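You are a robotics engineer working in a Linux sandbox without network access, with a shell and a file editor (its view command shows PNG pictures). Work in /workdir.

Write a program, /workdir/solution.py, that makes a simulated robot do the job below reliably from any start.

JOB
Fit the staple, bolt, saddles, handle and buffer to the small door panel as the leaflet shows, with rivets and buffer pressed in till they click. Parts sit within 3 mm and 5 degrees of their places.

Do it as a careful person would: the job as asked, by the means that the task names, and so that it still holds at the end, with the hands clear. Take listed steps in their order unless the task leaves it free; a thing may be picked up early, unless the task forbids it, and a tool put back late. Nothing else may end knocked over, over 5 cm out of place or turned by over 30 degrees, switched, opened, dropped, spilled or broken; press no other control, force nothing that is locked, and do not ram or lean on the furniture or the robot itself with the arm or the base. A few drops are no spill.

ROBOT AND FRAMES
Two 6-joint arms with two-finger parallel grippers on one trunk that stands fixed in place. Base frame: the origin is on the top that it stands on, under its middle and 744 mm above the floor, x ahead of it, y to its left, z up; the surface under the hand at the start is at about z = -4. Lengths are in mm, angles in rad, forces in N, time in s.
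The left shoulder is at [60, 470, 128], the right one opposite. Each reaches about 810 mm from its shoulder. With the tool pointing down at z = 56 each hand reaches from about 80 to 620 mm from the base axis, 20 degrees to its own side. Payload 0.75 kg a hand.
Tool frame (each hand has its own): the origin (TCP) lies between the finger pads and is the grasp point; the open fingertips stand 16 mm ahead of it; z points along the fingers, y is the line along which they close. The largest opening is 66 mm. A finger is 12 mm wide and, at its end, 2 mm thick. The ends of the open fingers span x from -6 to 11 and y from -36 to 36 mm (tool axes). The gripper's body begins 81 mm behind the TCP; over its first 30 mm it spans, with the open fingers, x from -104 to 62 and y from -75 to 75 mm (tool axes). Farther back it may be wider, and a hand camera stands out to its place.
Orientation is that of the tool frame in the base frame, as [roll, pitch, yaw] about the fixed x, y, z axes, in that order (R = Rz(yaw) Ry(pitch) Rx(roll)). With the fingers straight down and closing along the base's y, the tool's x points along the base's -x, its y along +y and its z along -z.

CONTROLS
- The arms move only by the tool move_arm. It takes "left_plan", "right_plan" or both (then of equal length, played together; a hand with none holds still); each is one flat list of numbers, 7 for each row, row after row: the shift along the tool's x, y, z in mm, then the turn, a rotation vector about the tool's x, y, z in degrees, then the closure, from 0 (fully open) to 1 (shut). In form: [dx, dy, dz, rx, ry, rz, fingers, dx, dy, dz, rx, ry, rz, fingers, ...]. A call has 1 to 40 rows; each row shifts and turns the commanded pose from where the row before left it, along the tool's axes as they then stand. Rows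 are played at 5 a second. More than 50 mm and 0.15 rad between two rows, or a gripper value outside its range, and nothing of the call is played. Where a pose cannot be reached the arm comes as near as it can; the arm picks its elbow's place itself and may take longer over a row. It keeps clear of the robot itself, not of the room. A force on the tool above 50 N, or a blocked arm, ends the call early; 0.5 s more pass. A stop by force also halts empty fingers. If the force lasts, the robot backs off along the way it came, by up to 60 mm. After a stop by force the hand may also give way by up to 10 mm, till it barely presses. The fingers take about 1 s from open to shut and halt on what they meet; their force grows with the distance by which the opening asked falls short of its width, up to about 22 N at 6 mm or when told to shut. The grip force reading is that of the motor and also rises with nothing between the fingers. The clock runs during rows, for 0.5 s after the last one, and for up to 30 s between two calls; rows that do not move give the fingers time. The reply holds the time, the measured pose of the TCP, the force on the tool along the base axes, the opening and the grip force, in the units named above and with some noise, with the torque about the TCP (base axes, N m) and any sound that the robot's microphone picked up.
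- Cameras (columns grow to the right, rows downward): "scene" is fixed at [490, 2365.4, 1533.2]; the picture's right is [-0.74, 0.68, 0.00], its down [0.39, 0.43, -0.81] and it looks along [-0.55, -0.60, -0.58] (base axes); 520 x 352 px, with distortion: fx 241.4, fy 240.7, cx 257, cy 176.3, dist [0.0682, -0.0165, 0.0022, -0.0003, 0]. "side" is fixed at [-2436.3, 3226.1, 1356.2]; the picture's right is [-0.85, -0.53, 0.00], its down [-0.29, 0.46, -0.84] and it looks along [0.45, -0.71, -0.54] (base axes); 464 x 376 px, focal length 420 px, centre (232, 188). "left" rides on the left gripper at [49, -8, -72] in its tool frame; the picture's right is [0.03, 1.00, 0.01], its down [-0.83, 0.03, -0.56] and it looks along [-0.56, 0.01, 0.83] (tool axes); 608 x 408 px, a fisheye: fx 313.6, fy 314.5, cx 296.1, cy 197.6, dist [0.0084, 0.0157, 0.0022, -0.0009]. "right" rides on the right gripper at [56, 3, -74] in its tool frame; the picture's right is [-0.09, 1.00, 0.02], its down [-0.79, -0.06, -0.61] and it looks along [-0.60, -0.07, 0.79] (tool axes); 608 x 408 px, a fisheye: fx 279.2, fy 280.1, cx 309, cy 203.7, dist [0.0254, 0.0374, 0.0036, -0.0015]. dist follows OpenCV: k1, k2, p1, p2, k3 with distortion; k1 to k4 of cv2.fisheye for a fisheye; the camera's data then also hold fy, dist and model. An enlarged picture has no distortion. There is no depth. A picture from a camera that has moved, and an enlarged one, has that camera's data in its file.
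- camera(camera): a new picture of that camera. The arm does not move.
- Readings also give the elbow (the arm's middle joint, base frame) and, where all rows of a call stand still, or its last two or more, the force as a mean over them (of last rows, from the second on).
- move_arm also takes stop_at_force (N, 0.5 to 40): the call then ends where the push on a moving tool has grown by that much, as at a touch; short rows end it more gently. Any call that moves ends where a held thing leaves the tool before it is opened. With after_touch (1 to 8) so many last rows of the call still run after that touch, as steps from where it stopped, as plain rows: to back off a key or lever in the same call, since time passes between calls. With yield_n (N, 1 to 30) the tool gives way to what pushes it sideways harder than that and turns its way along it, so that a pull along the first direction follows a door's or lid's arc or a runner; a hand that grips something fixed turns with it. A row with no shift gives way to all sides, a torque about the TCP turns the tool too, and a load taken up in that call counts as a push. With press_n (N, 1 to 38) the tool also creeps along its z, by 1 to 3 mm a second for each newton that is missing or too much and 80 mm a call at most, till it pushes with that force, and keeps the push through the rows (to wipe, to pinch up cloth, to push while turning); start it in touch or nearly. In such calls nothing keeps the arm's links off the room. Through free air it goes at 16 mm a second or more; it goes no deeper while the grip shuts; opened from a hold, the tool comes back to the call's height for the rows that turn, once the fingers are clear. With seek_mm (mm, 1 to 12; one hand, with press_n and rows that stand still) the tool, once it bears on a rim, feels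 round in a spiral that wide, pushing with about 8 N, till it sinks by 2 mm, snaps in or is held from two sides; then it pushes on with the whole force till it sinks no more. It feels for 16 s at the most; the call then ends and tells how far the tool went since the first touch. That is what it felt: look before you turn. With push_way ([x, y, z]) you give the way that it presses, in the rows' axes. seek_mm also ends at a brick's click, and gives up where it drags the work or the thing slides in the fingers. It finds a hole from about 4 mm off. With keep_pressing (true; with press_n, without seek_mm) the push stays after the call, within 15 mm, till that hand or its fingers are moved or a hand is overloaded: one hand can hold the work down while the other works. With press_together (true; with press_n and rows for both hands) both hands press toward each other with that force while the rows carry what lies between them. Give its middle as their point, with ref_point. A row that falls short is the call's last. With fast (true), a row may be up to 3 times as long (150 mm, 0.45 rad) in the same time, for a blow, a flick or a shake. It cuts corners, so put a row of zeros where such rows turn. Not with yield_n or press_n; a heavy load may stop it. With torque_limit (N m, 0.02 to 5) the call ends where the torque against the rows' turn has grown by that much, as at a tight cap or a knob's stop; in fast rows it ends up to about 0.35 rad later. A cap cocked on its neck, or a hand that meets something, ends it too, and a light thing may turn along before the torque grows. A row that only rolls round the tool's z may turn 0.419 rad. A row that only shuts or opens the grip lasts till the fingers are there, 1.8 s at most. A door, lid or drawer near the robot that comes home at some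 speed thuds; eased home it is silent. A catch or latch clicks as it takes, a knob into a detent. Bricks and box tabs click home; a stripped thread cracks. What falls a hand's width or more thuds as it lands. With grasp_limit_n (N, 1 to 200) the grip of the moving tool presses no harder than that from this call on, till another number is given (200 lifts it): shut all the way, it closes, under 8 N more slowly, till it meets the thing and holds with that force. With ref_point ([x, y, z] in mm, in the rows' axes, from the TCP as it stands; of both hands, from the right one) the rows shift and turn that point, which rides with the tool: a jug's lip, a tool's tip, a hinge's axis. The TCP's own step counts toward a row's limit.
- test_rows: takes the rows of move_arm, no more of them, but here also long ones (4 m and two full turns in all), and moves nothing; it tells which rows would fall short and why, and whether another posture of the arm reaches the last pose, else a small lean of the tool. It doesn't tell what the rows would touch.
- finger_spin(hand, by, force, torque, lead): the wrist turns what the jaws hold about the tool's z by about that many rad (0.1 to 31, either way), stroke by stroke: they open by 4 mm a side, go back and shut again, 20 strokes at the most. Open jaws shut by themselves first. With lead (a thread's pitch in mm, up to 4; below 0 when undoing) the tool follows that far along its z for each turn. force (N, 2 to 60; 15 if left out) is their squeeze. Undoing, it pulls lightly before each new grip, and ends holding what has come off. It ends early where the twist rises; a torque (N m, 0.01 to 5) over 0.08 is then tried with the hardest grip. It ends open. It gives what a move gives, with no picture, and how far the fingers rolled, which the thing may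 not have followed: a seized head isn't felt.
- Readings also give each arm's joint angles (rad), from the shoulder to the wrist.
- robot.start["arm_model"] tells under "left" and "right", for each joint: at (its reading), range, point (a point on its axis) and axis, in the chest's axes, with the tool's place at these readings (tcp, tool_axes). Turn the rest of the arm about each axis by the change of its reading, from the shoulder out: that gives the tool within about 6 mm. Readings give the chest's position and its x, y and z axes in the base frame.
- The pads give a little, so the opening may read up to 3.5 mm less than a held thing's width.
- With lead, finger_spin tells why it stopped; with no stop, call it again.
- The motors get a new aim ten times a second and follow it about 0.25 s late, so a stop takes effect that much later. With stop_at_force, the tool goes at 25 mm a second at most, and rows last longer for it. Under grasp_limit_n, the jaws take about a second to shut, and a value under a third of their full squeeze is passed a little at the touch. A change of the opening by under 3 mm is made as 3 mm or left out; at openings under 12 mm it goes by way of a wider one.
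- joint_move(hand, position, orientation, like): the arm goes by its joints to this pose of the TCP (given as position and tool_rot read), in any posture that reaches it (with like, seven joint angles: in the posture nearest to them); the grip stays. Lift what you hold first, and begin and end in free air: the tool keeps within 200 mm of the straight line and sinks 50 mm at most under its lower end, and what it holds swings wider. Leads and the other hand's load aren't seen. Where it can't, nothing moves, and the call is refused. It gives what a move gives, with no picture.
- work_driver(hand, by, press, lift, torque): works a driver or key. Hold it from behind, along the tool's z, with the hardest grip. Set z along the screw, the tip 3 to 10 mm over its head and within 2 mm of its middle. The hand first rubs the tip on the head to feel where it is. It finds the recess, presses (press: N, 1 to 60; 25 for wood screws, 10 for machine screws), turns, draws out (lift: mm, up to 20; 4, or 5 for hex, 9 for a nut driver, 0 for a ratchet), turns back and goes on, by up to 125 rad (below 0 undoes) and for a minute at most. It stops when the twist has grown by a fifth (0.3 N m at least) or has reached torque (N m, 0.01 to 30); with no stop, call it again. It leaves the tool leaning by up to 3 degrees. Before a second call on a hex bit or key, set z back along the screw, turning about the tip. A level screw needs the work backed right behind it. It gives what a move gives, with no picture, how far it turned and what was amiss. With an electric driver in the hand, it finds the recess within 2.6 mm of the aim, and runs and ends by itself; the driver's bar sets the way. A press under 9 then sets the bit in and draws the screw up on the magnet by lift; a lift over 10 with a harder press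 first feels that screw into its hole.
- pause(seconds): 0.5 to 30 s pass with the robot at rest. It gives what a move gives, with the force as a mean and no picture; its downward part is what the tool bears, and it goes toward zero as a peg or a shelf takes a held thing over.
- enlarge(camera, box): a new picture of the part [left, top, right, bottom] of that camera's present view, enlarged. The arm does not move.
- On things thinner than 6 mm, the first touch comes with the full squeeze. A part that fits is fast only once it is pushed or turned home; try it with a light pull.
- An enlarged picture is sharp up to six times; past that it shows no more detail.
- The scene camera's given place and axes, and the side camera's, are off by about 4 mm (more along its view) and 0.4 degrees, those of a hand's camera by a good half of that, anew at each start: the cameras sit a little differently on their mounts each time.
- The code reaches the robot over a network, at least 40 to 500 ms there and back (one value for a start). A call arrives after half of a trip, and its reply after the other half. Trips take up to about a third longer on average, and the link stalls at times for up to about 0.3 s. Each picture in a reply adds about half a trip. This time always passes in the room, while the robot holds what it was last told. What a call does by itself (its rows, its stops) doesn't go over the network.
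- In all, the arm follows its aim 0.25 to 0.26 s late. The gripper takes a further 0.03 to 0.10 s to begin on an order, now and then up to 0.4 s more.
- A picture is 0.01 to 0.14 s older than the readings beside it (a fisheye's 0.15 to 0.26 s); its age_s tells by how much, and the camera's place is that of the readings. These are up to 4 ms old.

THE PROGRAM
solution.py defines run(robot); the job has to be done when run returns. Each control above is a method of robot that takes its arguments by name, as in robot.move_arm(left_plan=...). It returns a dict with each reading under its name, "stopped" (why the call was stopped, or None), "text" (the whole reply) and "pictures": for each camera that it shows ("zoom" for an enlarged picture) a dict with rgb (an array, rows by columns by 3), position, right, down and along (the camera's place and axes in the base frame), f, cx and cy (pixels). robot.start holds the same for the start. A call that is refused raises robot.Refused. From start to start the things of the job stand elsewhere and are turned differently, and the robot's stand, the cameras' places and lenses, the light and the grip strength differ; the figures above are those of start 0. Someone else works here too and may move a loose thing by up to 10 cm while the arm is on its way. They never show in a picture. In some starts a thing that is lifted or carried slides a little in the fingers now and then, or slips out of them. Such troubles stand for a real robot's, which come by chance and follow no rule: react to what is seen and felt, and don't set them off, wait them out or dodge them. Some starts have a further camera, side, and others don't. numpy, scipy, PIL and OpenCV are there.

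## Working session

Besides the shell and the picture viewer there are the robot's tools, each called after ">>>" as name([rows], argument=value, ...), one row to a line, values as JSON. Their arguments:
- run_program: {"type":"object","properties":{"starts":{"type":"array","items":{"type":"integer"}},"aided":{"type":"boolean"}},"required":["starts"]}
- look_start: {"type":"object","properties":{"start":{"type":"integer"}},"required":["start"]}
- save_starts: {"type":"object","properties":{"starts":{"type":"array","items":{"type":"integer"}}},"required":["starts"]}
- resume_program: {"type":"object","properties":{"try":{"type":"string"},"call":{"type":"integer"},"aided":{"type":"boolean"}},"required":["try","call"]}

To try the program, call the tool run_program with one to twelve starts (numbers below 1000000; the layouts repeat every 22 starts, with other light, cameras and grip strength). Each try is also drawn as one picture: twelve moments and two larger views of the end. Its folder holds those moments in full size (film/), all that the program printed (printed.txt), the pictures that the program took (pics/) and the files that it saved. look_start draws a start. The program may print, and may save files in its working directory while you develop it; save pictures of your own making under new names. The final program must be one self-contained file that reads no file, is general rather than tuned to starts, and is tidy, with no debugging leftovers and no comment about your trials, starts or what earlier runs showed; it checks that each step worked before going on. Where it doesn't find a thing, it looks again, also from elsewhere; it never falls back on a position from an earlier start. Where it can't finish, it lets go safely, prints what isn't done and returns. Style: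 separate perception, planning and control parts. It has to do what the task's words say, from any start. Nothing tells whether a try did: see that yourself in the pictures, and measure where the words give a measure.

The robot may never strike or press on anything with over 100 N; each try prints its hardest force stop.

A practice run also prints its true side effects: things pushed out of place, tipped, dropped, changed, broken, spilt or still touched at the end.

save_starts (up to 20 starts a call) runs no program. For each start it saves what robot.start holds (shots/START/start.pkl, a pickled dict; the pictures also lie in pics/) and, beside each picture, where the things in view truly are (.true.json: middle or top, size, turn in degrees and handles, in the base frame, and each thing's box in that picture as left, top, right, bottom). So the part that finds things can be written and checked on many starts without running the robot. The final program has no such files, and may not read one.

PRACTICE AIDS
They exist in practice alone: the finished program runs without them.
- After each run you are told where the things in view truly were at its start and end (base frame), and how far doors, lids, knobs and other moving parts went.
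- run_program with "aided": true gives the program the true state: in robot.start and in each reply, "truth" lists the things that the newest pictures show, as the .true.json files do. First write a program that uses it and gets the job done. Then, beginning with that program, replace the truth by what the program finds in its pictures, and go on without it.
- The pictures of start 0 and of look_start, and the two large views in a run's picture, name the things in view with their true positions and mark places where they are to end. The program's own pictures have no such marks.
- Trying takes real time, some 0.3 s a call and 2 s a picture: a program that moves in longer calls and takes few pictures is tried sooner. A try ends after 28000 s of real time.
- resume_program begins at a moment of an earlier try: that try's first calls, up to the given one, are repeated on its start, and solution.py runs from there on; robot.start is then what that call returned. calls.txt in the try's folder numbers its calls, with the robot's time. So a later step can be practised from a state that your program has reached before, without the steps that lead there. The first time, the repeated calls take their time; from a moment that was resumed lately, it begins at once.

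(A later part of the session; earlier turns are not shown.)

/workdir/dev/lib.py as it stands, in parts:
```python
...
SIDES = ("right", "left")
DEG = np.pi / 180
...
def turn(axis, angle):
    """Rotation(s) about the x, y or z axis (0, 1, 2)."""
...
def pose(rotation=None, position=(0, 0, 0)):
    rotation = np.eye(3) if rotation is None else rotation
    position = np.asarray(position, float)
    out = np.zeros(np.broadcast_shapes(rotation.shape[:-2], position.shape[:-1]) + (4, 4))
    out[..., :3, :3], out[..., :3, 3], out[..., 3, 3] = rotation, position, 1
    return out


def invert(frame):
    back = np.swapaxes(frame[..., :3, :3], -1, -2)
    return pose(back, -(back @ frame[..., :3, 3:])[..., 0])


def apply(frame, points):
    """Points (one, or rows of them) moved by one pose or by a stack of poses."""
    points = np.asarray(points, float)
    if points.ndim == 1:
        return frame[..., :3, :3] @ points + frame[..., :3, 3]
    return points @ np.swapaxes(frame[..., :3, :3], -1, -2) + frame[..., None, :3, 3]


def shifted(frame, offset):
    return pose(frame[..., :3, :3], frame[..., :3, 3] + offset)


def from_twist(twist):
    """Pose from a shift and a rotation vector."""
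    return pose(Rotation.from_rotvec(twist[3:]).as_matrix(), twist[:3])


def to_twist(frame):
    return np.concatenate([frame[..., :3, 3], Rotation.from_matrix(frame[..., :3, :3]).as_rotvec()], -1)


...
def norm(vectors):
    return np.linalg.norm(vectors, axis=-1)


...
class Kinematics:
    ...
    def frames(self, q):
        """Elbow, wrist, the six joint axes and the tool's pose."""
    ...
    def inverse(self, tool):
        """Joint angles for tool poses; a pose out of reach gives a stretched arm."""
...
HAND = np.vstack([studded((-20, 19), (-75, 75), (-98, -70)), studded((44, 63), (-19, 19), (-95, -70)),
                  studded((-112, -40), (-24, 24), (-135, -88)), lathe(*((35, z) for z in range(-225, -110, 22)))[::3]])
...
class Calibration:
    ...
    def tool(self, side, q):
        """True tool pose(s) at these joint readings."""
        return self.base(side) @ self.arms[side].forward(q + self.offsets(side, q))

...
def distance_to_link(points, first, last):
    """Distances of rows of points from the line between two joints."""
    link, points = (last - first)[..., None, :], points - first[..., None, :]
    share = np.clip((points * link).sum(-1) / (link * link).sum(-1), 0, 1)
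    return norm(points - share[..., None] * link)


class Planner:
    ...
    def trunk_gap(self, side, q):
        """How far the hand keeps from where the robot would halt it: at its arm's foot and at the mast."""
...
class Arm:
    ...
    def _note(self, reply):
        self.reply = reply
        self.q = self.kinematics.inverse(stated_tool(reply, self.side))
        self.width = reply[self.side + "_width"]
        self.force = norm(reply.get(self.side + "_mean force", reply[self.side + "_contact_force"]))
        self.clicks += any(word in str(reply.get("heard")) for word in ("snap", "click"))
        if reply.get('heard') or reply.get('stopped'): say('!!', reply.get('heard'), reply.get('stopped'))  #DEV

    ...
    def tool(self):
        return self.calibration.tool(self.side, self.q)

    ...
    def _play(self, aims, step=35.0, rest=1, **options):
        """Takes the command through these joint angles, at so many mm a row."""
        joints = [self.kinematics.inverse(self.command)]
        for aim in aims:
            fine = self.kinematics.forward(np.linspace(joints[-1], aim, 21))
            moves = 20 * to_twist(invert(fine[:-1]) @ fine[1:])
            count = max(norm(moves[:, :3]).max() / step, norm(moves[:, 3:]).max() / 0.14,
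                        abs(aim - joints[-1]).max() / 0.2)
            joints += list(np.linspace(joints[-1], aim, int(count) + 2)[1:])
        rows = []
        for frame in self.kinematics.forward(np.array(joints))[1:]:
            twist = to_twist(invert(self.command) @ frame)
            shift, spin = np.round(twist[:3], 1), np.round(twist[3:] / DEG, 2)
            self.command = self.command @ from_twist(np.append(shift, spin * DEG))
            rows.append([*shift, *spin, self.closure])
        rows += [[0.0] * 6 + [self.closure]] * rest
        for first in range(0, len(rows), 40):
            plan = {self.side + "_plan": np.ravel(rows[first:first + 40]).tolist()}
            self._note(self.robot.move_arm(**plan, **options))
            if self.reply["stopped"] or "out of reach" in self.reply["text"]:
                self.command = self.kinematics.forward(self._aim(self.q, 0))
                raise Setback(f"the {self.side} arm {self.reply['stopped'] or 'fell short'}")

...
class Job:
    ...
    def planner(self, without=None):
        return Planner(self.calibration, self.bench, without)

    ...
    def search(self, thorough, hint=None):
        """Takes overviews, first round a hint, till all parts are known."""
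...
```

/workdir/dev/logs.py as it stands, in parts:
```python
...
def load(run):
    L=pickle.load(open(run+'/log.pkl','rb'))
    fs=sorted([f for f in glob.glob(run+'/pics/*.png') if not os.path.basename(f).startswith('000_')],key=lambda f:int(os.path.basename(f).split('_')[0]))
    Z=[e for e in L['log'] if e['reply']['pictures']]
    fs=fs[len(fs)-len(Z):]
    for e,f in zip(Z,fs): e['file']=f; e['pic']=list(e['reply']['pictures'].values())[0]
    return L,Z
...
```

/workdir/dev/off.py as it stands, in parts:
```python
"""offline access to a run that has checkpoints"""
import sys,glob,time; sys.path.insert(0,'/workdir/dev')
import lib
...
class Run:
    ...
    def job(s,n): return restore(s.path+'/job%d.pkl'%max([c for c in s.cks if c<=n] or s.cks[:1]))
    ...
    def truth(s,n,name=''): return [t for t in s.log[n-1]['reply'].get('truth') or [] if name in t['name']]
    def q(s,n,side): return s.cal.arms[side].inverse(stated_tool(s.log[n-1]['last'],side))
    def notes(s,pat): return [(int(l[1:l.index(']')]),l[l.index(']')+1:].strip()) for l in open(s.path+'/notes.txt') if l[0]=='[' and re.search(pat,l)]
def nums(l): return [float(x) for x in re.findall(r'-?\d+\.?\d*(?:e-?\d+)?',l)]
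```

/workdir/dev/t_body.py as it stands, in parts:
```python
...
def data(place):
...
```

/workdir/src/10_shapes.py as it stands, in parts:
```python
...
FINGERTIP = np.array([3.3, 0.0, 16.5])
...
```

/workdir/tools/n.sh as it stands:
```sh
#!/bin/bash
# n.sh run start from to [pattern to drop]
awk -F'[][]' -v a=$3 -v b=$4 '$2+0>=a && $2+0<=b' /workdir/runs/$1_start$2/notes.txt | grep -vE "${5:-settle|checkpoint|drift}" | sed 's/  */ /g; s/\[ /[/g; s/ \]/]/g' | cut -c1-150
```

View /tmp/a.png

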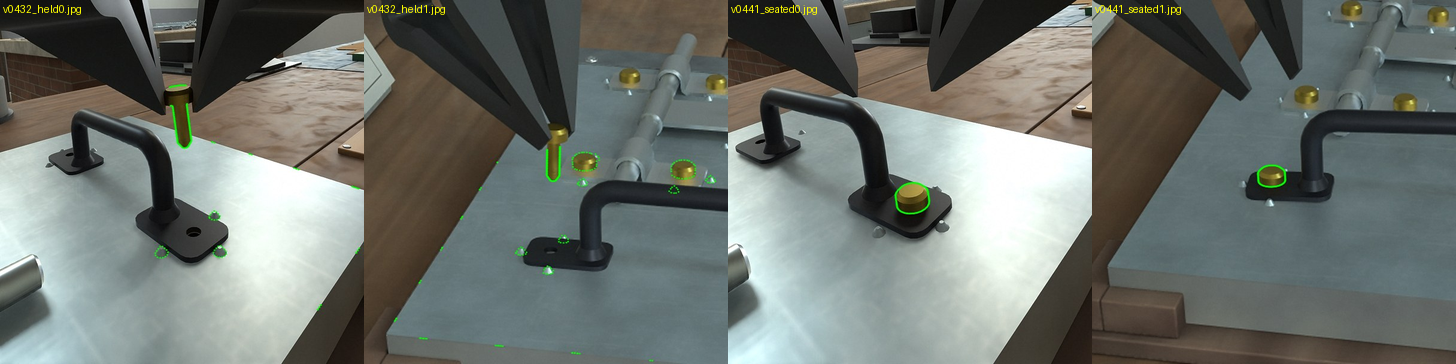

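```bash
cd /workdir && export OMP_NUM_THREADS=1 && cat > /tmp/a.py <<'E'
import sys; sys.path.insert(0,'/workdir/dev')
from off import *
R=Run(27,27); B=R.job(150).bench; print(B.level)
for n in range(147,154):
    e=R.log[n-1]; T=R.cal.tool('right',R.q(n,'right'))
    print(n,apply(T,FINGERTIP),T[:3,2],T[:3,1],e['last']['right_width'],e['last'].get('right_contact_force'),[(x['centre'],x['yaw'],x['tilt']) for x in R.truth(n,'rivet') if norm(np.subtract(x['centre'],apply(T,FINGERTIP)))<60])
rows=[]
for k in (0,7,27,31,22,24,25,28,29,32,33,45):
    R=Run(27,k)
    for n,l in R.notes('at grip'):
        e=R.log[n-1]; side='left' if 'left_plan' in e['args'] else 'right'; T=R.cal.tool(side,R.q(n,side))
        rows.append((round(norm(R.log[n]['reply'][side+'_contact_force'])),round(norm(nums(l)[3:6])),k,n,round(norm((T[:3,3]-R.cal.arms[side].shoulder)[:2])),nums(l)[2]))
print(sorted(rows)[::-1][:22],len(rows))
for k in (7,32):
    R=Run(27,k)
    for n,l in R.notes('fell short'):
        e=R.log[n-1]; side='left' if 'left_plan' in e['args'] else 'right'; pl=R.job(n).planner(); q=R.q(n,side)
        print(k,n,[x for m,x in R.notes(r'\] move') if m<n][-1][:75],len(e['args'][side+'_plan'])//7,re.findall(r'[^.;\n]*out of reach[^\n]*',e['reply']['text'])[0][:150],q,pl.trunk_gap(side,q[None]))
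E
python3 /tmp/a.py | sed 's/  */ /g' | cut -c1-800; tools/n.sh 027 25 200 420 'settle|checkpoint|drift|suspect|overview' | head -60; grep -B8 -A3 "SETBACK the saddle" runs/027_start32/notes.txt | grep -vE 'settle|checkpoint|drift'
```

```text
-3.6991746689284213
147 [ 141.09 -256.03 39.32] [ 0.43 0.23 -0.88] [ 0.45 -0.89 -0.01] 21.8 [-0.5, 1.8, -0.6] [([142.0, -257.0, 2.0], 27.0, 79)]
148 [ 140.81 -255.63 23.83] [ 0.43 0.22 -0.88] [ 0.46 -0.89 0. ] 21.8 [-0.4, 0.5, 1.5] [([142.0, -257.0, 2.0], 27.0, 79)]
149 [ 141.15 -255.98 13.7 ] [ 0.43 0.22 -0.88] [ 0.46 -0.89 0. ] 21.8 [0.3, 0.4, 1.4] [([142.0, -257.0, 2.0], 27.0, 79)]
150 [ 140.81 -254.91 0.35] [ 0.43 0.23 -0.87] [ 0.46 -0.89 -0.01] 23.0 [-10.8, -13.4, 30.9] [([142.0, -257.0, 2.0], 27.0, 79)]
151 [ 141.35 -255.78 0.21] [ 0.44 0.23 -0.87] [ 0.46 -0.89 -0. ] 15.7 [0.2, 0.1, 0.5] [([144.0, -259.0, 2.0], -22.0, 79)]
152 [ 140.5 -256. 35.61] [ 0.44 0.23 -0.87] [ 0.46 -0.89 0. ] 9.0 [-0.2, -0.3, -1.5] [([142.0, -258.0, 37.0], 21.0, 79)]
153 [ 140.39 -255.66 35.91] [ 0.44 0.23 -0.87] [ 0.47 -0.88 0. ] 9.0 [0.3, 0.2, -0.4] [([142.0, -257.0, 37.0], 21.0, 79)]
[(32, 22, 31, 529, 226, 0.52), (31, 24, 0, 457, 176, -0.39), (29, 22, 7, 546, 172, 0.47), (23, 22, 29, 344, 153, 0.69), (23, 20, 7, 444, 157, 0.49), (22, 20, 24, 390, 198, 0.01), (22, 14, 22, 519, 176, -0.46), (21, 15, 25, 466, 282, 0.98), (20, 17, 31, 608, 221, 1.11), (20, 13, 29, 528, 173, 0.63), (20, 13, 7, 337, 296, 0.39), (19, 16, 32, 452, 176, -0.63), (19, 14, 28, 491, 159, 0.19), (19, 12, 7, 488, 274, 0.68), (18, 24, 31, 122, 279, 1.9), (18, 18, 27, 546, 195, 0.9), (18, 18, 25, 652, 160, 0.58), (18, 15, 24, 323, 167, 0.22), (18, 14, 27, 131, 278, 0.68), (17, 15, 31, 328, 339, 0.51), (17, 11, 45, 125, 172, -0.05), (17, 10, 31, 221, 184, 0.33)] 231
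7 407 move rivet 11 right False 10.2 [ 125.69 -327.01 -1.54] grip 32 to [142.79 17 right hand out of reach, approached as far as the arm can: row 13 (row 13: the arm would meet the robot's body; short by 7.0 mm and 0.035 rad) [ 0.93 -0.32 2.56 0.12 1.13 0.56] [15.51]
7 415 move rivet 11 right False 10.3 [ 125.69 -327.01 -1.54] grip 24 to [142.79 18 right hand out of reach, approached as far as the arm can: row 14 (row 14: the arm would meet the robot's body; short by 6.0 mm and 0.035 rad) [ 0.81 -0.14 2.47 0.21 1.28 -2.68] [13.05]
7 423 move rivet 11 right False 12.2 [ 125.69 -327.01 -1.54] grip 32 to [142.79 17 right hand out of reach, approached as far as the arm can: row 13 (row 13: the arm would meet the robot's body; short by 7.0 mm and 0.035 rad) [ 0.93 -0.31 2.55 0.12 1.13 0.56] [16.55]
7 431 move rivet 11 right False 12.3 [ 125.69 -327.01 -1.54] grip 24 to [142.79 18 right hand out of reach, approached as far as the arm can: row 14 (row 14: the arm would meet the robot's body; short by 6.0 mm and 0.035 rad) [ 0.82 -0.14 2.47 0.21 1.29 -2.67] [12.76]
32 403 move handle 10 left True 2.6 [194.54 397.81 8.53] grip 40 to [255.46 111. 10 left hand out of reach, approached as far as the arm can: row 6 (row 6: the arm would meet the robot's body; short by 15.0 mm and 0.035 rad) [ 0.42 -0.56 2.59 0.12 1.12 -1.3 ] [22.51]
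32 407 move handle 10 left True 3.0 [194.54 397.81 8.53] grip 10 to [255.46 111. 5 left hand out of reach, approached as far as the arm can: row 2 (row 2: the arm would meet the robot's body; short by 3.0 mm and 0.0 rad) [ 0.18 -0.55 2.68 0.3 1.06 1.48] [11.12]
32 414 move handle 10 left True 4.3 [194.14 398.23 8.58] grip 43 to [255.46 111. 23 left hand out of reach, approached as far as the arm can: row 18 (row 18: the arm would meet the robot's body; short by 3.0 mm and 0.052 rad) [ 0.24 -0.58 2.63 0.29 1.14 -1.39] [17.12]
32 418 move handle 10 left True 5.0 [194.14 398.23 8.58] grip 10 to [255.46 111. 5 left hand out of reach, approached as far as the arm can: row 2 (row 2: the arm would meet the robot's body; short by 4.0 mm and 0.0 rad) [ 0.17 -0.55 2.67 0.29 1.08 1.48] [10.46]
32 425 move handle 10 left True 5.4 [194.12 398.19 8.54] grip 15 to [255.46 111. 11 left hand out of reach, approached as far as the arm can: row 7 (row 7: the arm would meet the robot's body; short by 18.0 mm and 0.07 rad) [ 0.52 -0.23 2.4 0.05 1.41 1.87] [14.72]
[200] !! snap None
[200] press 15 15.9 [-0.32 -0.39 -0.33] 1
[202] move bolt 3 left True 5.3 [407.47 314.49 6.46] grip 96 to [294.88 -77.25 26.91] leeway 0
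[205] pick moved [-0.37 -0.36 0.12] 1.1 0.64 0.98 0.73
[211] at grip [0.77 2.8 -1.68] [0.39, 0.03, 0.97]
[212] shut 27.3 27.9 [0.26 -0.69 -1.9]
[216] held [-0.18 0.85 -1.64 -4.06 0.1 0.77] 0.72 27.3
[225] down [0.76 -0.9 1.28] -2 19.6 [-0.12, -0.72, 5.43]
[229] seated bolt [0.4 0.59 0.58 0.27 -0.54 -0.13] 1.62 0.59 0.84
[229] move saddle 4 right True 2.3 [439.91 -356.64 -0.09] grip 7 to [300.46 -21.64 21.13] leeway 0
[232] pick moved [-0.66 0.2 0.7] 1.1 0.57 0.94 0.84
[235] at grip [-0.48 -0.4 -0.04] [0.81, 0.06, 1.0]
[236] shut 13.2 14.3 [-0.52 0.35 -0.16]
[237] !! None stopped in row 6 (right hand): the held thing left the tool; the commanded pose is now the measured one
[237] SETBACK the right arm stopped in row 6 (right hand): the held thing left the tool; the commanded pose is now the measured one
[242] move saddle 4 left True 2.6 [420.25 40.03 -0.3] grip 8 to [300.46 -21.64 21.13] leeway 0
[246] pick moved [-0.08 -0.07 0.43] 0.5 0.84 1.0 0.84
[250] at grip [0.8 -0.27 1.94] [0.54, -0.02, 1.13]
[251] shut 13.2 14.3 [0.45 -0.19 1.02]
[255] held [0.17 -0.69 1.24 0.23 -0.06 -0.02] 0.69 13.2
[258] down [1.38 -1.64 1.3] -2 7.5 [-0.29, 0.25, 4.69]
[262] seated saddle [-0.42 -0.2 0.11 -0.02 -0.06 0.13] 0.53 0.68 0.93
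[262] move saddle 5 right True 2.2 [434.51 -356.94 -0.22] grip 2 to [290.15 -124.52 21.13] leeway 0
[265] SETBACK the saddle is no longer where it was
[274] examined saddle [132.37 -356.45 -7.49] tilt 97 gap -18.3 0.35 -0.13
[278] examined saddle [462.27 -160.33 -22.04] tilt 122 gap -39.0 0.47 0.63
[278] move saddle 5 right True inf [462.5 -163.23 17.] grip 0 to [290.15 -124.52 21.13] leeway 3
[280] SETBACK the saddle is no longer where it was
[290] examined saddle [253.49 -153.43 17.67] tilt 174 gap -10.6 0.4 0.65
[298] examined saddle [464. -83.45 3.88] tilt 91 gap -1.8 0.43 0.65
[298] move saddle 5 right True inf [464.05 -83.32 5.71] grip 0 to [290.15 -124.52 21.13] leeway 3
[300] SETBACK the saddle is no longer where it was
[308] examined saddle [284.44 -172.13 30.5] tilt 82 gap 26.0 0.52 -0.04
[315] examined saddle [296.3 -79.89 8.38] tilt 87 gap -44.7 0.41 0.66
[322] examined saddle [317.14 -159.94 28.26] tilt 5 gap -2.1 0.43 0.68
[322] move saddle 5 right True 3.5 [317.33 -159.97 30.33] grip 5 to [290.15 -124.52 21.13] leeway 0
[324] pick moved [3.78 -0.99 0.07] 4.1 0.59 0.67 0.43
[328] at grip [-0.79 -0.49 0.66] [0.05, -0.09, 0.83]
[329] shut 0.0 14.3 [-0.85 -0.62 -0.64]
[330] SETBACK the grip on the saddle failed
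[335] seated saddle [0.21 0.16 2.83 -1.62 -0.05 -0.16] 3.17 0.21 0.46
[338] seated saddle [-1.21 0.15 1.27 -1.45 0.29 -0.79] 2.22 0.18 0.43
[341] seated saddle [-0.44 -0.14 0.5 0.2 0.05 0.13] 0.76 0.61 0.83
[344] move saddle 5 right True 4.0 [388.71 -443.69 -0.28] grip 0 to [290.15 -124.52 21.13] leeway 0
[346] pick moved [0.25 0.83 0.35] 1.0 0.72 0.64 0.81
[352] at grip [0.18 -0.27 1.08] [-0.74, -0.37, 5.43]
[353] shut 13.2 14.3 [0.69 0.57 1.3]
[357] held [-0.12 -0.75 -0.69 0.59 0.16 -0.07] 0.7 13.2
[367] down [0.57 -1.94 0.91] -2 7.5 [0.56, -0.67, 7.28]
[371] seated saddle [0.82 -2.19 0.5 -4.88 0.17 -0.31] 2.75 0.62 0.86
[371] SETBACK the saddle is not in its seat
[375] seated saddle [-0.39 -0.15 0.4 0.3 0.03 0.13] 0.67 0.6 0.82
[375] move saddle 5 right True 5.0 [290.82 -126.24 28.04] grip 4 to [290.15 -124.52 21.13] leeway 0
[377] pick moved [0.54 0.37 0.41] 0.8 0.65 1.0 0.62
[380] at grip [0.2 -0.16 0.78] [0.54, 0.39, 3.34]
[381] shut 13.2 14.3 [0.07 0.06 0.68]
[385] held [0.1 0.65 0.06 1.1 -0.39 0.29] 0.66 13.2
[388] down [1.17 1.78 0.04] -2 7.5 [-0.63, -1.96, 7.84]
[392] seated saddle [-0.05 -0.14 -0.21 0.37 0.04 0.1] 0.36 0.58 0.82
[392] move rivet 6 right True 2.9 [309.26 -346.55 -2.86] grip 6 to [321.77 -23.78 28.29] leeway 0
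[210]  held [ 0.1  -0.36  0.98 -0.74 -0.4   0.17] 0.57 13.9
[220]  down [-0.33  0.67  0.82] -2 7.8 [-0.16, -0.07, 2.24]
[224]  seated saddle [ 0.88  1.29  1.07  0.11 -0.61  0.95] 2.51 0.49 0.74
[224] SETBACK the saddle is not in its seat
```

```bash
cd /workdir && cat dev/t_cmd.py dev/t_body.py dev/probe_body.py; grep -H "examined" runs/02[57]_*/notes.txt | sed 's/  */ /g; s/runs.//; s/.notes.txt//' | awk '$(NF-1)>0.38'
```

```text
import sys; sys.path.insert(0,'/workdir/dev')
from off import *
def track(R,side):
    kin=R.cal.arms[side]; cmd=None; out=[]
    for n,e in enumerate(R.log,1):
        a=e['args']
        if 'orientation' in a and a['hand']==side: cmd=pose(Rotation.from_euler('xyz',a['orientation']).as_matrix(),a['position'])
        elif side+'_plan' in a and cmd is not None:
            rows=np.reshape(a[side+'_plan'],(-1,7))
            for r in rows: cmd=cmd@from_twist(np.append(r[:3],r[3:6]*DEG))
            q=kin.inverse(stated_tool(e['reply'],side)); lead=kin.inverse(cmd)-(q-Arm.GIVE*kin.gravity(q))
            out.append((n,len(rows),lead,q,e['reply'],cmd))
    return out
if __name__=='__main__':
    r,k,side,a,b=sys.argv[1:]; R=Run(int(r),int(k))
    for n,m,lead,q,rep,cmd in track(R,side):
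        if int(a)<=n<=int(b): print(n,m,np.round(1000*lead).astype(int),rep[side+'_position'],(cmd[:3,3]-rep[side+'_position']).round(1),rep.get(side+'_mean force'),rep[side+'_width'],rep.get('heard') or '')
import sys; sys.path.insert(0,'/workdir/dev')
from off import *
from lib import distance_to_link as dl, studded, lathe, HAND
from scipy.optimize import least_squares
D=pickle.load(open('runs/026_start1/probe.pkl','rb'))+pickle.load(open('runs/026_start4/probe.pkl','rb'))
kin=Run(25,2).cal.arms['right']
def data(place):
    free=[];edge=[]
    for p,F,t in D:
        if p!=place or 'REFUSED' in t: continue
        m=re.search(r"\(row (\d+): the arm would meet the robot's body; short by ([\d.]+) mm",t)
        if 'every' in t: free.append(F[-1])
        elif m and int(m[1])>7:
            r=int(m[1]); d=F[r-1][:3,3]-F[r][:3,3]; edge.append(shifted(F[r],unit(d)*(float(m[2])-1.2)))
    return np.array(free),np.array(edge)
G=[studded((-20,19),(-75,75),(-98,-70)),studded((44,63),(-19,19),(-95,-70)),studded((-112,-40),(-24,24),(-135,-88)),lathe(*((35,z) for z in range(-225,-110,22)))[::3],finger_points(23,23)]
if __name__=='__main__':
  for place in ('mast','shoulder'):
    free,edge=data(place); T=np.concatenate([free,edge]); q=kin.inverse(T); P=[apply(T,g) for g in G]; W=turn(2,kin.sign*q[:,0]); U=(W@turn(1,q[:,1]))[...,2]; S=kin.shoulder; one=np.ones((len(T),1))
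    def caps(x):
        if place=='mast': return [(one*[0,0,0],one*[x[0],0,x[1]],x[2]),(one*[x[3],0,60],one*[x[4],0,400],x[5])]
        return [(one*(S-128*UP),one*(S+x[0]*UP),x[1]),(S+x[2]*W[...,1],S-x[2]*W[...,1],x[3]),(S+x[4]*U,S+300*U,x[5])]
    def gaps(x): return np.array([[dl(p,a,b)-r-e for a,b,r in caps(x)] for p,e in zip(P,[0,*x[6:]])])
    x0=np.array([0,55,54,0,-60,25,0,0,0,0.] if place=='mast' else [0,100,30,80,0,60,0,0,0,0.])
    def res(x):
        g=gaps(x).min((0,1)); return np.concatenate([np.minimum(g[:len(free)],0),g[len(free):],0.05*(x-x0)])
    x=least_squares(res,x0,diff_step=None,loss='soft_l1',f_scale=3).x; g=gaps(x); m=g.min((0,1))
    print(place,len(free),len(edge),x.round(0),'edge',np.percentile(m[len(free):],[0,5,25,50,75,95,100]),'free',np.percentile(m[:len(free)],[0,2,5]))
    print(np.bincount(g.reshape(-1,len(T)).argmin(0)[len(free):],minlength=g.shape[0]*g.shape[1]).reshape(g.shape[:2]))
import pickle
def run(robot):
    job=Job(robot); out=[]; rng=np.random.default_rng(int(robot.start['left_position'][0]*10)%1000)
    for side,arm in job.arms.items(): arm.reset(job.planner().parked(side))
    arm=job.arms['right']; kin=arm.kinematics; arm.spread(23)
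    for place,home in (('mast',[90,-170,150]),('shoulder',[290,-380,150])):
        H=pose(turn(2,-np.pi/2*0)@turn(1,np.pi),home); arm.reset(kin.inverse(H)); count=0
        while count<330:
            if place=='mast': a=rng.uniform(-140,20)*DEG; p=rng.uniform(60,150)*np.array([np.cos(a),np.sin(a),0])+UP*rng.choice([15,15,55,55,rng.uniform(60,250)])
            else: a=rng.uniform(-30,100)*DEG; p=kin.shoulder*[1,1,0]+rng.uniform(110,220)*np.array([np.cos(a),np.sin(a),0])+UP*rng.choice([15,55,85])
            T=pose(Rotation.from_rotvec(np.append(rng.normal(0,.33,2),0)).as_matrix()@turn(2,rng.uniform(0,7))@turn(1,np.pi),p); q=kin.inverse(T)
            if kin.slack(q)<0: continue
            count+=1
            away=unit((p-(0 if place=='mast' else kin.shoulder))*[1,1,0]); qa=kin.inverse(shifted(T,70*away+20*UP))
            if kin.slack(qa)<0 or abs(qa-q).max()>1: continue
            q0=kin.inverse(arm.command); F=kin.forward(np.vstack([np.linspace(q0,qa,8),np.linspace(qa,q,8)[1:]]))
            tw=to_twist(invert(F[:-1])@F[1:]); rows=np.column_stack([tw[:,:3],tw[:,3:]/DEG,np.full(len(tw),arm.closure)])
            try: r=robot.test_rows(right_plan=np.round(rows,2).ravel().tolist()); out.append((place,F,r['text']))
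            except robot.Refused as e: out.append((place,F,'REFUSED '+str(e)))
    pickle.dump(out,open('probe.pkl','wb'))
def say(*a): pass
025_start0:[61] examined bolt [418.99 233.51 13.75] tilt 13 gap 3.5 0.68 0.93
025_start0:[66] examined rivet [ 402.34 -269.14 -0.03] tilt 79 gap 0.4 0.71 0.96
025_start0:[73] examined rivet [ 211.83 -365.27 -0.21] tilt 79 gap 0.2 0.83 1.08
025_start10:[62] examined saddle [ 456.39 -243.64 -2.03] tilt 0 gap 0.6 0.83 1.04
025_start10:[67] examined bolt [371.83 417.43 -1.27] tilt 2 gap -0.2 0.71 0.96
025_start10:[71] examined handle [194.22 397.61 7.28] tilt 0 gap -0.8 0.72 0.97
025_start10:[76] examined rivet [ 266.46 -159.17 -4.57] tilt 81 gap 0.5 0.52 0.77
025_start10:[80] examined rivet [ 185.96 -212.46 -5.19] tilt 79 gap 0.2 0.69 0.94
025_start10:[84] examined rivet [ 331.85 -174.17 -5.16] tilt 79 gap 0.2 0.55 0.8
025_start10:[88] examined rivet [ 177.4 -336.87 -4.58] tilt 78 gap 0.8 0.55 0.8
025_start10:[92] examined rivet [ 231.47 -153.44 -5.19] tilt 79 gap 0.2 0.64 0.89
025_start10:[101] examined rivet [ 319. -334.3 -4.27] tilt 79 gap 1.0 0.64 0.89
025_start11:[57] examined bolt [486.48 267.86 3.16] tilt 5 gap -0.7 0.66 0.91
025_start2:[75] examined buffer [ 426.59 -301.63 0.98] tilt 90 gap 0.8 0.6 0.85
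025_start2:[79] examined rivet [ 200.56 -416.55 -4.6 ] tilt 79 gap -0.3 0.49 0.74
025_start23:[56] examined bolt [361.46 415.89 4.34] tilt 5 gap -2.3 0.76 1.01
025_start23:[60] examined rivet [475.64 64.59 -0.32] tilt 79 gap 0.1 0.71 0.96
025_start26:[70] examined rivet [ 218.23 -100.24 -5.29] tilt 81 gap -0.0 0.56 0.73
025_start26:[74] examined buffer [ 503.9 -205.81 -0.52] tilt 90 gap 0.5 0.58 0.83
025_start26:[78] examined rivet [ 167.94 -122.07 -5.87] tilt 82 gap -0.7 0.44 0.65
025_start26:[82] examined rivet [ 424.13 -158.21 -5.88] tilt 79 gap -0.4 0.51 0.7
025_start26:[86] examined rivet [ 386.32 -193.89 -5.66] tilt 79 gap -0.2 0.58 0.77
025_start26:[90] examined rivet [ 203.63 -170.3 -5.33] tilt 81 gap -0.0 0.52 0.68
025_start26:[94] examined rivet [ 238.08 -315.84 -5.69] tilt 79 gap -0.2 0.53 0.72
025_start27:[74] examined bolt [429.43 301.45 8.93] tilt 4 gap 4.0 0.6 0.85
025_start27:[79] examined rivet [ 463. -269.78 0.57] tilt 78 gap 0.3 0.57 0.77
025_start27:[83] examined rivet [ 146.11 -254.23 0.94] tilt 79 gap 0.7 0.55 0.77
025_start27:[87] examined rivet [ 527.15 -299.58 1.25] tilt 79 gap 1.1 0.66 0.88
025_start27:[319] examined rivet [182.54 -67.5 -0.21] tilt 79 gap -0.4 0.54 0.76
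025_start27:[571] examined rivet [ 352.13 -125.94 32.04] tilt 129 gap -2.1 0.42 0.09
025_start27:[583] examined rivet [ 347.73 -122.52 21.31] tilt 3 gap -13.4 0.67 0.36
025_start27:[636] examined rivet [ 347.74 -123.23 36.23] tilt 177 gap 1.4 0.67 0.37
025_start27:[664] examined rivet [ 351.59 -125.16 33.69] tilt 141 gap -1.2 0.52 0.2
025_start27:[718] examined rivet [ 554.98 -179.71 9.1 ] tilt 81 gap 8.6 0.39 0.51
025_start27:[861] examined rivet [179.53 45.53 0.04] tilt 80 gap -0.3 0.65 0.87
025_start27:[886] examined rivet [ 347.63 -123.51 36.51] tilt 177 gap 1.6 0.65 0.34
025_start27:[954] examined rivet [ 347.85 -123.56 36.73] tilt 175 gap 1.8 0.65 0.34
025_start30:[89] examined bolt [436.47 298.09 13.75] tilt 7 gap 2.1 0.62 0.87
025_start31:[65] examined bolt [380.92 302.01 5.74] tilt 3 gap 0.9 0.68 0.93
025_start31:[70] examined rivet [ 213.18 -308.05 1.5 ] tilt 79 gap 1.1 0.76 1.01
025_start31:[74] examined rivet [ 364.2 -221.15 1.03] tilt 78 gap 0.5 0.6 0.85
025_start31:[301] examined rivet [ 357.29 -133. 0.72] tilt 78 gap 0.3 0.79 1.04
025_start31:[387] examined rivet [-49.76 -56.54 0.38] tilt 78 gap -0.1 0.68 0.93
025_start6:[66] examined rivet [ 174.84 -357.68 -4.34] tilt 83 gap 0.9 0.56 0.74
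025_start6:[70] examined rivet [ 409.91 -410.02 -4.76] tilt 78 gap 0.8 0.7 0.9
025_start7:[80] examined bolt [410.61 297.31 3.08] tilt 3 gap 0.6 0.67 0.92
025_start7:[85] examined buffer [ 227.93 -431.75 3.96] tilt 90 gap 1.0 0.57 0.82
027_start0:[61] examined bolt [418.86 233.49 14.12] tilt 14 gap 2.5 0.65 0.9
027_start0:[66] examined rivet [ 402.09 -268.84 0.7 ] tilt 82 gap 0.6 0.65 0.9
027_start0:[73] examined rivet [ 212.34 -365.17 -0.89] tilt 79 gap -0.6 0.79 1.04
027_start22:[65] examined bolt [419.07 233.89 14.56] tilt 14 gap 2.4 0.68 0.93
027_start24:[63] examined rivet [ 361.26 -259.3 -5.58] tilt 79 gap -1.1 0.65 0.9
027_start25:[101] examined rivet [ 321.27 -519.96 -2.76] tilt 78 gap 0.1 0.59 0.84
027_start25:[278] examined saddle [ 462.27 -160.33 -22.04] tilt 122 gap -39.0 0.47 0.63
027_start25:[290] examined saddle [ 253.49 -153.43 17.67] tilt 174 gap -10.6 0.4 0.65
027_start25:[298] examined saddle [464. -83.45 3.88] tilt 91 gap -1.8 0.43 0.65
027_start25:[308] examined saddle [ 284.44 -172.13 30.5 ] tilt 82 gap 26.0 0.52 -0.04
027_start25:[315] examined saddle [296.3 -79.89 8.38] tilt 87 gap -44.7 0.41 0.66
027_start25:[322] examined saddle [ 317.14 -159.94 28.26] tilt 5 gap -2.1 0.43 0.68
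027_start27:[69] examined bolt [429.21 301.43 8.88] tilt 4 gap 4.3 0.62 0.87
027_start27:[74] examined rivet [ 462.95 -269.98 1.21] tilt 78 gap 0.9 0.58 0.83
027_start27:[78] examined rivet [ 146.06 -254.29 1.25] tilt 78 gap 1.0 0.61 0.86
027_start27:[82] examined rivet [ 527.41 -299.26 0.81] tilt 79 gap 0.5 0.62 0.87
027_start27:[100] examined staple [ 406.33 -269.29 9.11] tilt 0 gap 0.4 0.87 1.12
027_start27:[162] examined rivet [ 133.46 -262.4 7.74] tilt 172 gap 0.7 0.67 0.92
027_start28:[72] examined rivet [ 348.11 -278.16 -6.68] tilt 79 gap -0.6 0.63 0.88
027_start29:[63] examined bolt [411.68 297.29 3.24] tilt 4 gap 0.1 0.71 0.96
027_start29:[68] examined rivet [ 124.03 -328.17 -1.96] tilt 79 gap -0.2 0.58 0.83
027_start29:[72] examined rivet [ 353.63 -450.68 -1.21] tilt 79 gap 0.5 0.61 0.86
027_start29:[76] examined rivet [ 328.88 -404.09 -1.99] tilt 79 gap -0.3 0.7 0.95
027_start29:[83] examined buffer [ 227.47 -432.4 2.74] tilt 90 gap -0.0 0.6 0.85
027_start31:[62] examined bolt [380.83 301.85 5.76] tilt 3 gap -0.1 0.66 0.91
027_start31:[67] examined rivet [ 212.8 -308.52 1.59] tilt 79 gap 1.3 0.78 1.03
027_start31:[406] examined rivet [ 356.5 -144.35 -0.04] tilt 80 gap -0.5 0.64 0.89
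027_start32:[62] examined saddle [ 456.06 -244.05 -1.22] tilt 0 gap 0.8 0.85 1.1
027_start32:[66] examined rivet [ 186.11 -211.34 -4.09] tilt 79 gap 0.6 0.73 0.98
027_start32:[70] examined rivet [ 177.62 -335.82 -4.33] tilt 78 gap 0.2 0.61 0.86
027_start32:[74] examined rivet [ 231.38 -153.37 -5.64] tilt 79 gap -1.0 0.63 0.88
027_start32:[78] examined rivet [ 335.97 -228.49 -3.69] tilt 78 gap 1.0 0.63 0.88
027_start32:[82] examined rivet [ 319.17 -334.15 -4.08] tilt 80 gap 0.5 0.66 0.91
027_start32:[99] examined bolt [371.42 417.64 -1.38] tilt 2 gap -0.0 0.73 0.98
027_start33:[64] examined bolt [485.47 268.29 4. ] tilt 3 gap 0.8 0.69 0.94
027_start33:[69] examined rivet [ 58.35 -271.41 3.7 ] tilt 156 gap -2.4 0.4 -0.27
027_start45:[60] examined handle [460.12 195.85 12.22] tilt 0 gap -0.1 0.74 0.99
027_start45:[65] examined saddle [ 420.02 -441.46 2.2 ] tilt 1 gap 0.1 0.82 1.01
027_start45:[70] examined bolt [361.92 415.78 3.24] tilt 5 gap -3.1 0.72 0.97
027_start45:[75] examined rivet [489.42 -28.63 -1.95] tilt 79 gap -1.0 0.54 0.79
027_start45:[140] examined rivet [ 270.6 -181.79 -1.06] tilt 78 gap -0.2 0.61 0.86
027_start7:[65] examined bolt [411.23 297.67 3.14] tilt 3 gap 0.9 0.66 0.91
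027_start7:[70] examined rivet [ 328.29 -402.69 -0.98] tilt 79 gap 0.6 0.71 0.96
027_start7:[77] examined buffer [ 227.8 -432.18 4.76] tilt 89 gap 1.9 0.57 0.82
```

```bash
cd /workdir && export OMP_NUM_THREADS=1 && cat > dev/t_short.py <<'E'
import sys; sys.path.insert(0,'/workdir/dev')
from t_cmd import *
from lib import HAND
def rows_of(R,side):
    cmd=None
    for n,e in enumerate(R.log,1):
        a=e['args']
        if 'orientation' in a and a['hand']==side: cmd=pose(Rotation.from_euler('xyz',a['orientation']).as_matrix(),a['position'])
        elif side+'_plan' in a and cmd is not None:
            F=[cmd]
            for r in np.reshape(a[side+'_plan'],(-1,7)): cmd=cmd@from_twist(np.append(r[:3],r[3:6]*DEG)); F.append(cmd)
            yield n,np.array(F),e['reply']
            if e['reply']['stopped'] or 'out of reach' in e['reply']['text']: cmd=None
if __name__=='__main__':
  for r,k in zip(*[map(int,sys.argv[1:])]*2):
    R=Run(r,k); pl=R.job(9999).planner(); seen=set()
    for side in SIDES:
        kin=R.cal.arms[side]
        for n,F,rep in rows_of(R,side):
            m=re.search(r"\(row (\d+): the arm would meet the robot's body; short by ([\d.]+) mm",rep['text'])
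            if not m or m[0] in seen: continue
            seen.add(m[0]); i=int(m[1]); q=kin.inverse(F[i-1:i+1]); P=apply(F[i],HAND); el=kin.frames(q[1])[0]
            L=(P-kin.shoulder)@turn(2,kin.sign*q[1,0]); j=norm(L[:,:2]).argmin()
            print(k,n,side,i,m[2],'step %.0f'%norm(F[i,:3,3]-F[i-1,:3,3]),'trunk',pl.trunk_gap(side,q),'nearest',HAND[j].round(),L[j].round(),'upper %.0f'%distance_to_link(P,kin.shoulder,el).min(),q[1])
E
python3 dev/t_short.py 27 7 27 32 25 7 25 10 | sed 's/  */ /g'; tools/n.sh 027 25 265 344 'settle|checkpoint|drift|rivet' | cut -c1-100
```

```text
7 407 right 13 7.0 step 18 trunk [23.99 12.4 ] nearest [ 19. -75. -70.] [105. -34. -3.] upper 110 [ 0.96 -0.31 2.57 0.11 1.11 0.63]
7 415 right 14 6.0 step 18 trunk [21.64 9.11] nearest [-112. 24. -88.] [87. 55. 54.] upper 100 [ 0.84 -0.14 2.49 0.21 1.28 -2.7 ]
32 403 left 6 15.0 step 33 trunk [36. 11.06] nearest [ 19. -75. -98.] [ 72. -15. 41.] upper 75 [ 0.46 -0.59 2.65 0.09 1.08 -1.27]
32 407 left 2 3.0 step 5 trunk [12.54 10.97] nearest [-20. 75. -98.] [ 71. -11. 25.] upper 72 [ 0.18 -0.54 2.68 0.3 1.05 1.47]
32 414 left 18 3.0 step 9 trunk [21.06 16.71] nearest [ 19. -75. -98.] [ 71. -26. 47.] upper 81 [ 0.23 -0.58 2.64 0.29 1.13 -1.46]
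32 418 left 2 4.0 step 4 trunk [11.09 10.5 ] nearest [-20. 75. -98.] [ 70. -10. 25.] upper 72 [ 0.18 -0.54 2.68 0.3 1.05 1.47]
32 425 left 7 18.0 step 24 trunk [17.69 7.57] nearest [-20. 75. -70.] [111. -8. 39.] upper 111 [ 0.51 -0.18 2.42 0.01 1.38 1.92]
7 417 right 15 7.0 step 17 trunk [19.79 8.56] nearest [-112. 24. -88.] [85. 53. 54.] upper 98 [ 0.86 -0.15 2.49 0.19 1.28 -2.7 ]
7 431 right 15 6.0 step 17 trunk [20.06 8.58] nearest [-112. 24. -88.] [85. 53. 54.] upper 98 [ 0.86 -0.15 2.49 0.19 1.28 -2.7 ]
7 452 right 15 4.0 step 17 trunk [20.01 8.61] nearest [-112. 24. -88.] [85. 53. 54.] upper 98 [ 0.86 -0.15 2.49 0.19 1.28 -2.7 ]
7 459 right 15 5.0 step 17 trunk [20.07 8.62] nearest [-112. 24. -88.] [85. 53. 54.] upper 98 [ 0.86 -0.15 2.49 0.19 1.28 -2.7 ]
10 402 left 8 12.0 step 21 trunk [21.4 4.13] nearest [ 19. -75. -70.] [122. -21. 35.] upper 120 [ 0.65 -0.11 2.4 -0.06 1.42 -0.94]
[265] SETBACK the saddle is no longer where it was
[268] overview 0 right ['saddle']
[269] suspect saddle [145.3 -367.69 3.44] 0.51 ('saddle', (0.5), (1.0), False_)
[270] suspect saddle [452.07 -176.92 3.43] 0.46 ('saddle', (0.36), (1.0), False_)
[274] examined saddle [132.37 -356.45 -7.49] tilt 97 gap -18.3 0.35 -0.13
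[278] examined saddle [462.27 -160.33 -22.04] tilt 122 gap -39.0 0.47 0.63
[278] move saddle 5 right True inf [462.5 -163.23 17.] grip 0 to [290.15 -124.52 21.13] leeway 3
[280] SETBACK the saddle is no longer where it was
[283] overview 0 right ['saddle']
[285] overview 1 right ['saddle']
[286] suspect saddle [253.99 -157.97 31.39] 0.63 ('saddle', (0.63), (1.0), False_)
[290] examined saddle [253.49 -153.43 17.67] tilt 174 gap -10.6 0.4 0.65
[292] overview 2 right ['saddle']
[293] suspect saddle [250.81 -155.9 28.01] 0.56 ('saddle', (0.36), (1.0), False_)
[294] suspect saddle [465.98 -65.44 3.44] 0.54 ('saddle', (0.41), (1.0), False_)
[298] examined saddle [464. -83.45 3.88] tilt 91 gap -1.8 0.43 0.65
[298] move saddle 5 right True inf [464.05 -83.32 5.71] grip 0 to [290.15 -124.52 21.13] leeway 3
[300] SETBACK the saddle is no longer where it was
[303] overview 0 right ['saddle']
[304] suspect saddle [287.43 -161.43 31.36] 0.64 ('saddle', (0.59), (1.0), False_)
[308] examined saddle [284.44 -172.13 30.5] tilt 82 gap 26.0 0.52 -0.04
[310] overview 1 right ['saddle']
[311] suspect saddle [294.2 -95.4 31.35] 0.55 ('saddle', (0.36), (1.0), False_)
[315] examined saddle [296.3 -79.89 8.38] tilt 87 gap -44.7 0.41 0.66
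[317] overview 2 right ['saddle']
[318] suspect saddle [321.26 -159.25 27.39] 0.55 ('saddle', (0.43), (1.0), False_)
[322] examined saddle [317.14 -159.94 28.26] tilt 5 gap -2.1 0.43 0.68
[322] move saddle 5 right True 3.5 [317.33 -159.97 30.33] grip 5 to [290.15 -124.52 21.13] leeway 0
[324] pick moved [3.78 -0.99 0.07] 4.1 0.59 0.67 0.43
[328] at grip [-0.79 -0.49 0.66] [0.05, -0.09, 0.83]
[329] shut 0.0 14.3 [-0.85 -0.62 -0.64]
[330] SETBACK the grip on the saddle failed
[335] seated saddle [0.21 0.16 2.83 -1.62 -0.05 -0.16] 3.17 0.21 0.46
[338] seated saddle [-1.21 0.15 1.27 -1.45 0.29 -0.79] 2.22 0.18 0.43
[341] seated saddle [-0.44 -0.14 0.5 0.2 0.05 0.13] 0.76 0.61 0.83
[343] overview 0 right ['saddle']
[344] suspect saddle [388.9 -443.83 -0.39] 0.76 ('saddle', (0.81), (0.83), True_)
[344] move saddle 5 right True 4.0 [388.71 -443.69 -0.28] grip 0 to [290.15 -124.52 21.13] leeway 0
```

```bash
cd /workdir && export OMP_NUM_THREADS=1 && cat > /tmp/a.py <<'E'
import sys; sys.path.insert(0,'/workdir/dev')
from t_short import *
import t_body
free,edge=t_body.data('shoulder'); S=t_body.kin.shoulder
def rel(T,S,side):
    return shifted(T,-S*[1,1,0])
free=list(rel(free,S,0)); edge=list(rel(edge,S,0)); n0=len(edge); f0=len(free)
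for r,k in ((27,7),(27,32),(25,7),(25,10),(27,29),(27,28),(27,24),(27,25),(27,45)):
    R=Run(r,k); seen=set()
    for side in SIDES:
        kin=R.cal.arms[side]
        for n,F,rep in rows_of(R,side):
            m=re.search(r"\(row (\d+): the arm would meet the robot's body; short by ([\d.]+) mm",rep['text'])
            if not m:
                if not rep['stopped'] and norm((F[-1,:3,3]-kin.shoulder)[:2])<220: free.append(rel(F[-1],kin.shoulder,side))
                continue
            if m[0] in seen: continue
            seen.add(m[0]); i=int(m[1]); sh=min(1,(float(m[2])-1.2)/norm(F[i,:3,3]-F[i-1,:3,3])); edge.append(rel(F[i]@from_twist(sh*to_twist(invert(F[i])@F[i-1])),kin.shoulder,side))
free,edge=np.array(free),np.array(edge); print(len(free),f0,len(edge),n0)
import matplotlib; matplotlib.use('Agg'); import matplotlib.pyplot as plt
E
python3 -c "import matplotlib" 2>&1; sed -i '$d' /tmp/a.py; cat >> /tmp/a.py <<'E'
names='rail cam back wrist fingers'.split()
# smallest radius reached by free poses, by height, for each group
zs=np.arange(0,260,20)
for nm,g in zip(names,t_body.G):
    P=apply(free,g).reshape(-1,3); r=norm(P[:,:2]); print(nm.ljust(8),[int(r[(P[:,2]>=z)&(P[:,2]<z+20)].min(initial=999)) for z in zs])
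for T in edge[n0:]:
    o=''
    for nm,g in zip(names,t_body.G):
        P=apply(T,g); j=norm(P[:,:2]).argmin(); o+='%s r%.0f z%.0f a%.0f | '%(nm,norm(P[j,:2]),P[j,2],np.arctan2(P[j,1],P[j,0])/DEG)
    print(o)
pickle.dump((free,edge,f0,n0),open('/tmp/body.pkl','wb'))
E
python3 /tmp/a.py
```

```text
Traceback (most recent call last):
  File "<string>", line 1, in <module>
    import matplotlib
ModuleNotFoundError: No module named 'matplotlib'
620 485 181 169
rail     [188, 123, 117, 115, 80, 67, 58, 48, 46, 43, 76, 161, 164]
cam      [999, 165, 114, 94, 88, 71, 56, 60, 57, 66, 148, 123, 126]
back     [255, 148, 146, 99, 83, 44, 24, 19, 10, 24, 27, 38, 83]
wrist    [999, 999, 321, 212, 130, 123, 113, 96, 77, 75, 65, 55, 47]
fingers  [107, 110, 112, 105, 92, 76, 65, 92, 153, 153, 137, 122, 116]
rail r116 z127 a36 | cam r115 z134 a72 | back r193 z128 a45 | wrist r145 z169 a55 | fingers r122 z107 a55 | 
rail r125 z128 a35 | cam r198 z93 a44 | back r107 z184 a80 | wrist r165 z166 a50 | fingers r126 z96 a54 | 
rail r81 z179 a-36 | cam r126 z146 a-6 | back r155 z220 a-44 | wrist r123 z306 a-29 | fingers r114 z129 a-25 | 
rail r72 z155 a-19 | cam r148 z166 a-39 | back r120 z138 a-6 | wrist r114 z217 a-16 | fingers r108 z104 a-17 | 
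rail r77 z178 a-35 | cam r115 z135 a-3 | back r150 z223 a-37 | wrist r118 z280 a-18 | fingers r107 z125 a-26 | 
rail r71 z156 a-18 | cam r147 z167 a-39 | back r120 z139 a-6 | wrist r114 z219 a-16 | fingers r107 z105 a-17 | 
rail r112 z181 a-34 | cam r186 z151 a-46 | back r158 z179 a-14 | wrist r172 z203 a-34 | fingers r130 z132 a-28 | 
rail r125 z130 a35 | cam r198 z96 a44 | back r105 z184 a81 | wrist r164 z168 a51 | fingers r125 z97 a54 | 
rail r125 z129 a35 | cam r198 z95 a45 | back r104 z184 a81 | wrist r163 z167 a51 | fingers r125 z96 a54 | 
rail r124 z128 a35 | cam r197 z93 a45 | back r102 z183 a81 | wrist r163 z166 a51 | fingers r124 z95 a55 | 
rail r124 z128 a35 | cam r197 z94 a45 | back r103 z184 a81 | wrist r163 z166 a51 | fingers r124 z96 a54 | 
rail r128 z170 a-45 | cam r154 z161 a-18 | back r205 z148 a-47 | wrist r183 z191 a-32 | fingers r134 z67 a-33 | 
```

```bash
cd /workdir && export OMP_NUM_THREADS=1 && cat > /tmp/b.py <<'E'
import sys; sys.path.insert(0,'/workdir/dev')
from off import *
import t_body
free,edge,f0,n0=pickle.load(open('/tmp/body.pkl','rb'))
pl=Run(27,7).job(999).planner(); kin=pl.calibration.arms['right']
def gap(T): return pl.trunk_gap('right',kin.inverse(shifted(T,kin.shoulder*[1,1,0])))
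print('edge probe',np.percentile(gap(edge[:n0]),[0,5,25,50,75,95,100]),'runs',gap(edge[n0:]))
print('free probe',np.sort(gap(free[:f0]))[:12],'runs',np.sort(gap(free[f0:]))[:25])
E
python3 /tmp/b.py; python3 - <<'E'
import sys; sys.path.insert(0,'/workdir/dev')
from off import *
R=Run(27,32)
for n in range(402,432):
    e=R.log[n-1]
    if 'left_position' in e['reply']: print(n,list(e['args'])[:1],e['reply']['left_position'],e['reply']['left_width'],R.q(n,'left'),'out of reach' in e['reply']['text'])
E
```

```text
edge probe [-18.56 -10.48  -5.14  -0.88   1.74   9.8   20.56] runs [15.91 12.32 21.39 11.47 17.44 10.83 13.85 12.4  11.77 10.47 11.15 12.71]
free probe [-13.33 -12.26 -11.32 -11.06 -10.61 -10.49  -9.6   -8.19  -7.32  -6.79  -5.67  -5.13] runs [0.7  1.06 1.57 1.57 3.24 3.24 3.66 4.07 4.47 4.47 4.55 4.79 4.89 4.94 4.94 6.16 6.25 6.26 6.5  6.57 6.74 6.74 7.09 7.09 7.26]
402 ['right_plan'] [300.2, 389.6, 230.4] 65.9 [ 0.01 -0.39  2.01  0.4   1.52 -1.58] False
403 ['left_plan'] [195.7, 385.7, 81.4] 25.1 [ 0.42 -0.56  2.59  0.12  1.12 -1.3 ] True
404 ['hand'] [195.8, 385.7, 81.0] 25.1 [ 0.42 -0.56  2.59  0.12  1.12 -1.3 ] False
405 ['left_plan'] [192.6, 394.3, 71.0] 25.1 [ 0.18 -0.58  2.66  0.29  1.09  1.49] False
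407 ['left_plan'] [191.9, 393.7, 64.1] 25.1 [ 0.18 -0.55  2.68  0.3   1.06  1.48] True
408 ['hand'] [191.5, 393.7, 63.7] 25.1 [ 0.18 -0.55  2.68  0.3   1.07  1.48] False
409 ['left_plan'] [245.7, 349.5, 228.7] 66.0 [ 0.32 -0.51  2.07  0.29  1.54  2.02] False
411 ['left_plan'] [149.4, 348.0, 231.6] 66.0 [ 0.54 -0.7   2.18  0.3   1.71  1.5 ] False
414 ['left_plan'] [189.0, 384.3, 82.0] 24.8 [ 0.24 -0.58  2.63  0.29  1.14 -1.39] True
415 ['hand'] [188.5, 384.2, 81.5] 24.8 [ 0.25 -0.58  2.63  0.29  1.14 -1.39] False
416 ['left_plan'] [190.5, 395.8, 69.2] 24.8 [ 0.17 -0.57  2.66  0.29  1.1   1.48] False
418 ['left_plan'] [191.2, 396.1, 65.8] 24.8 [ 0.17 -0.55  2.67  0.29  1.08  1.48] True
419 ['hand'] [190.8, 396.0, 65.3] 24.8 [ 0.17 -0.55  2.67  0.29  1.08  1.48] False
420 ['left_plan'] [243.2, 349.7, 229.3] 66.0 [ 0.32 -0.52  2.08  0.29  1.53  2.03] False
422 ['left_plan'] [149.1, 350.3, 232.1] 66.0 [ 0.54 -0.7   2.18  0.29  1.72  1.49] False
425 ['left_plan'] [188.2, 386.0, 84.4] 24.8 [ 0.52 -0.23  2.4   0.05  1.41  1.87] True
426 ['hand'] [188.2, 386.5, 84.2] 24.8 [ 0.52 -0.23  2.4   0.05  1.41  1.87] False
427 ['left_plan'] [183.6, 388.1, 68.6] 24.8 [ 0.55 -0.17  2.42  0.03  1.38 -1.21] False
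429 ['left_plan'] [185.1, 387.7, 54.8] 24.8 [ 0.54 -0.13  2.44  0.03  1.32 -1.21] False
430 ['left_plan'] [184.8, 388.0, 44.1] 24.8 [ 0.54 -0.1   2.45  0.03  1.27 -1.2 ] False
431 ['left_plan'] [184.9, 388.0, 29.0] 24.8 [ 0.55 -0.05  2.47  0.03  1.21 -1.2 ] False
```

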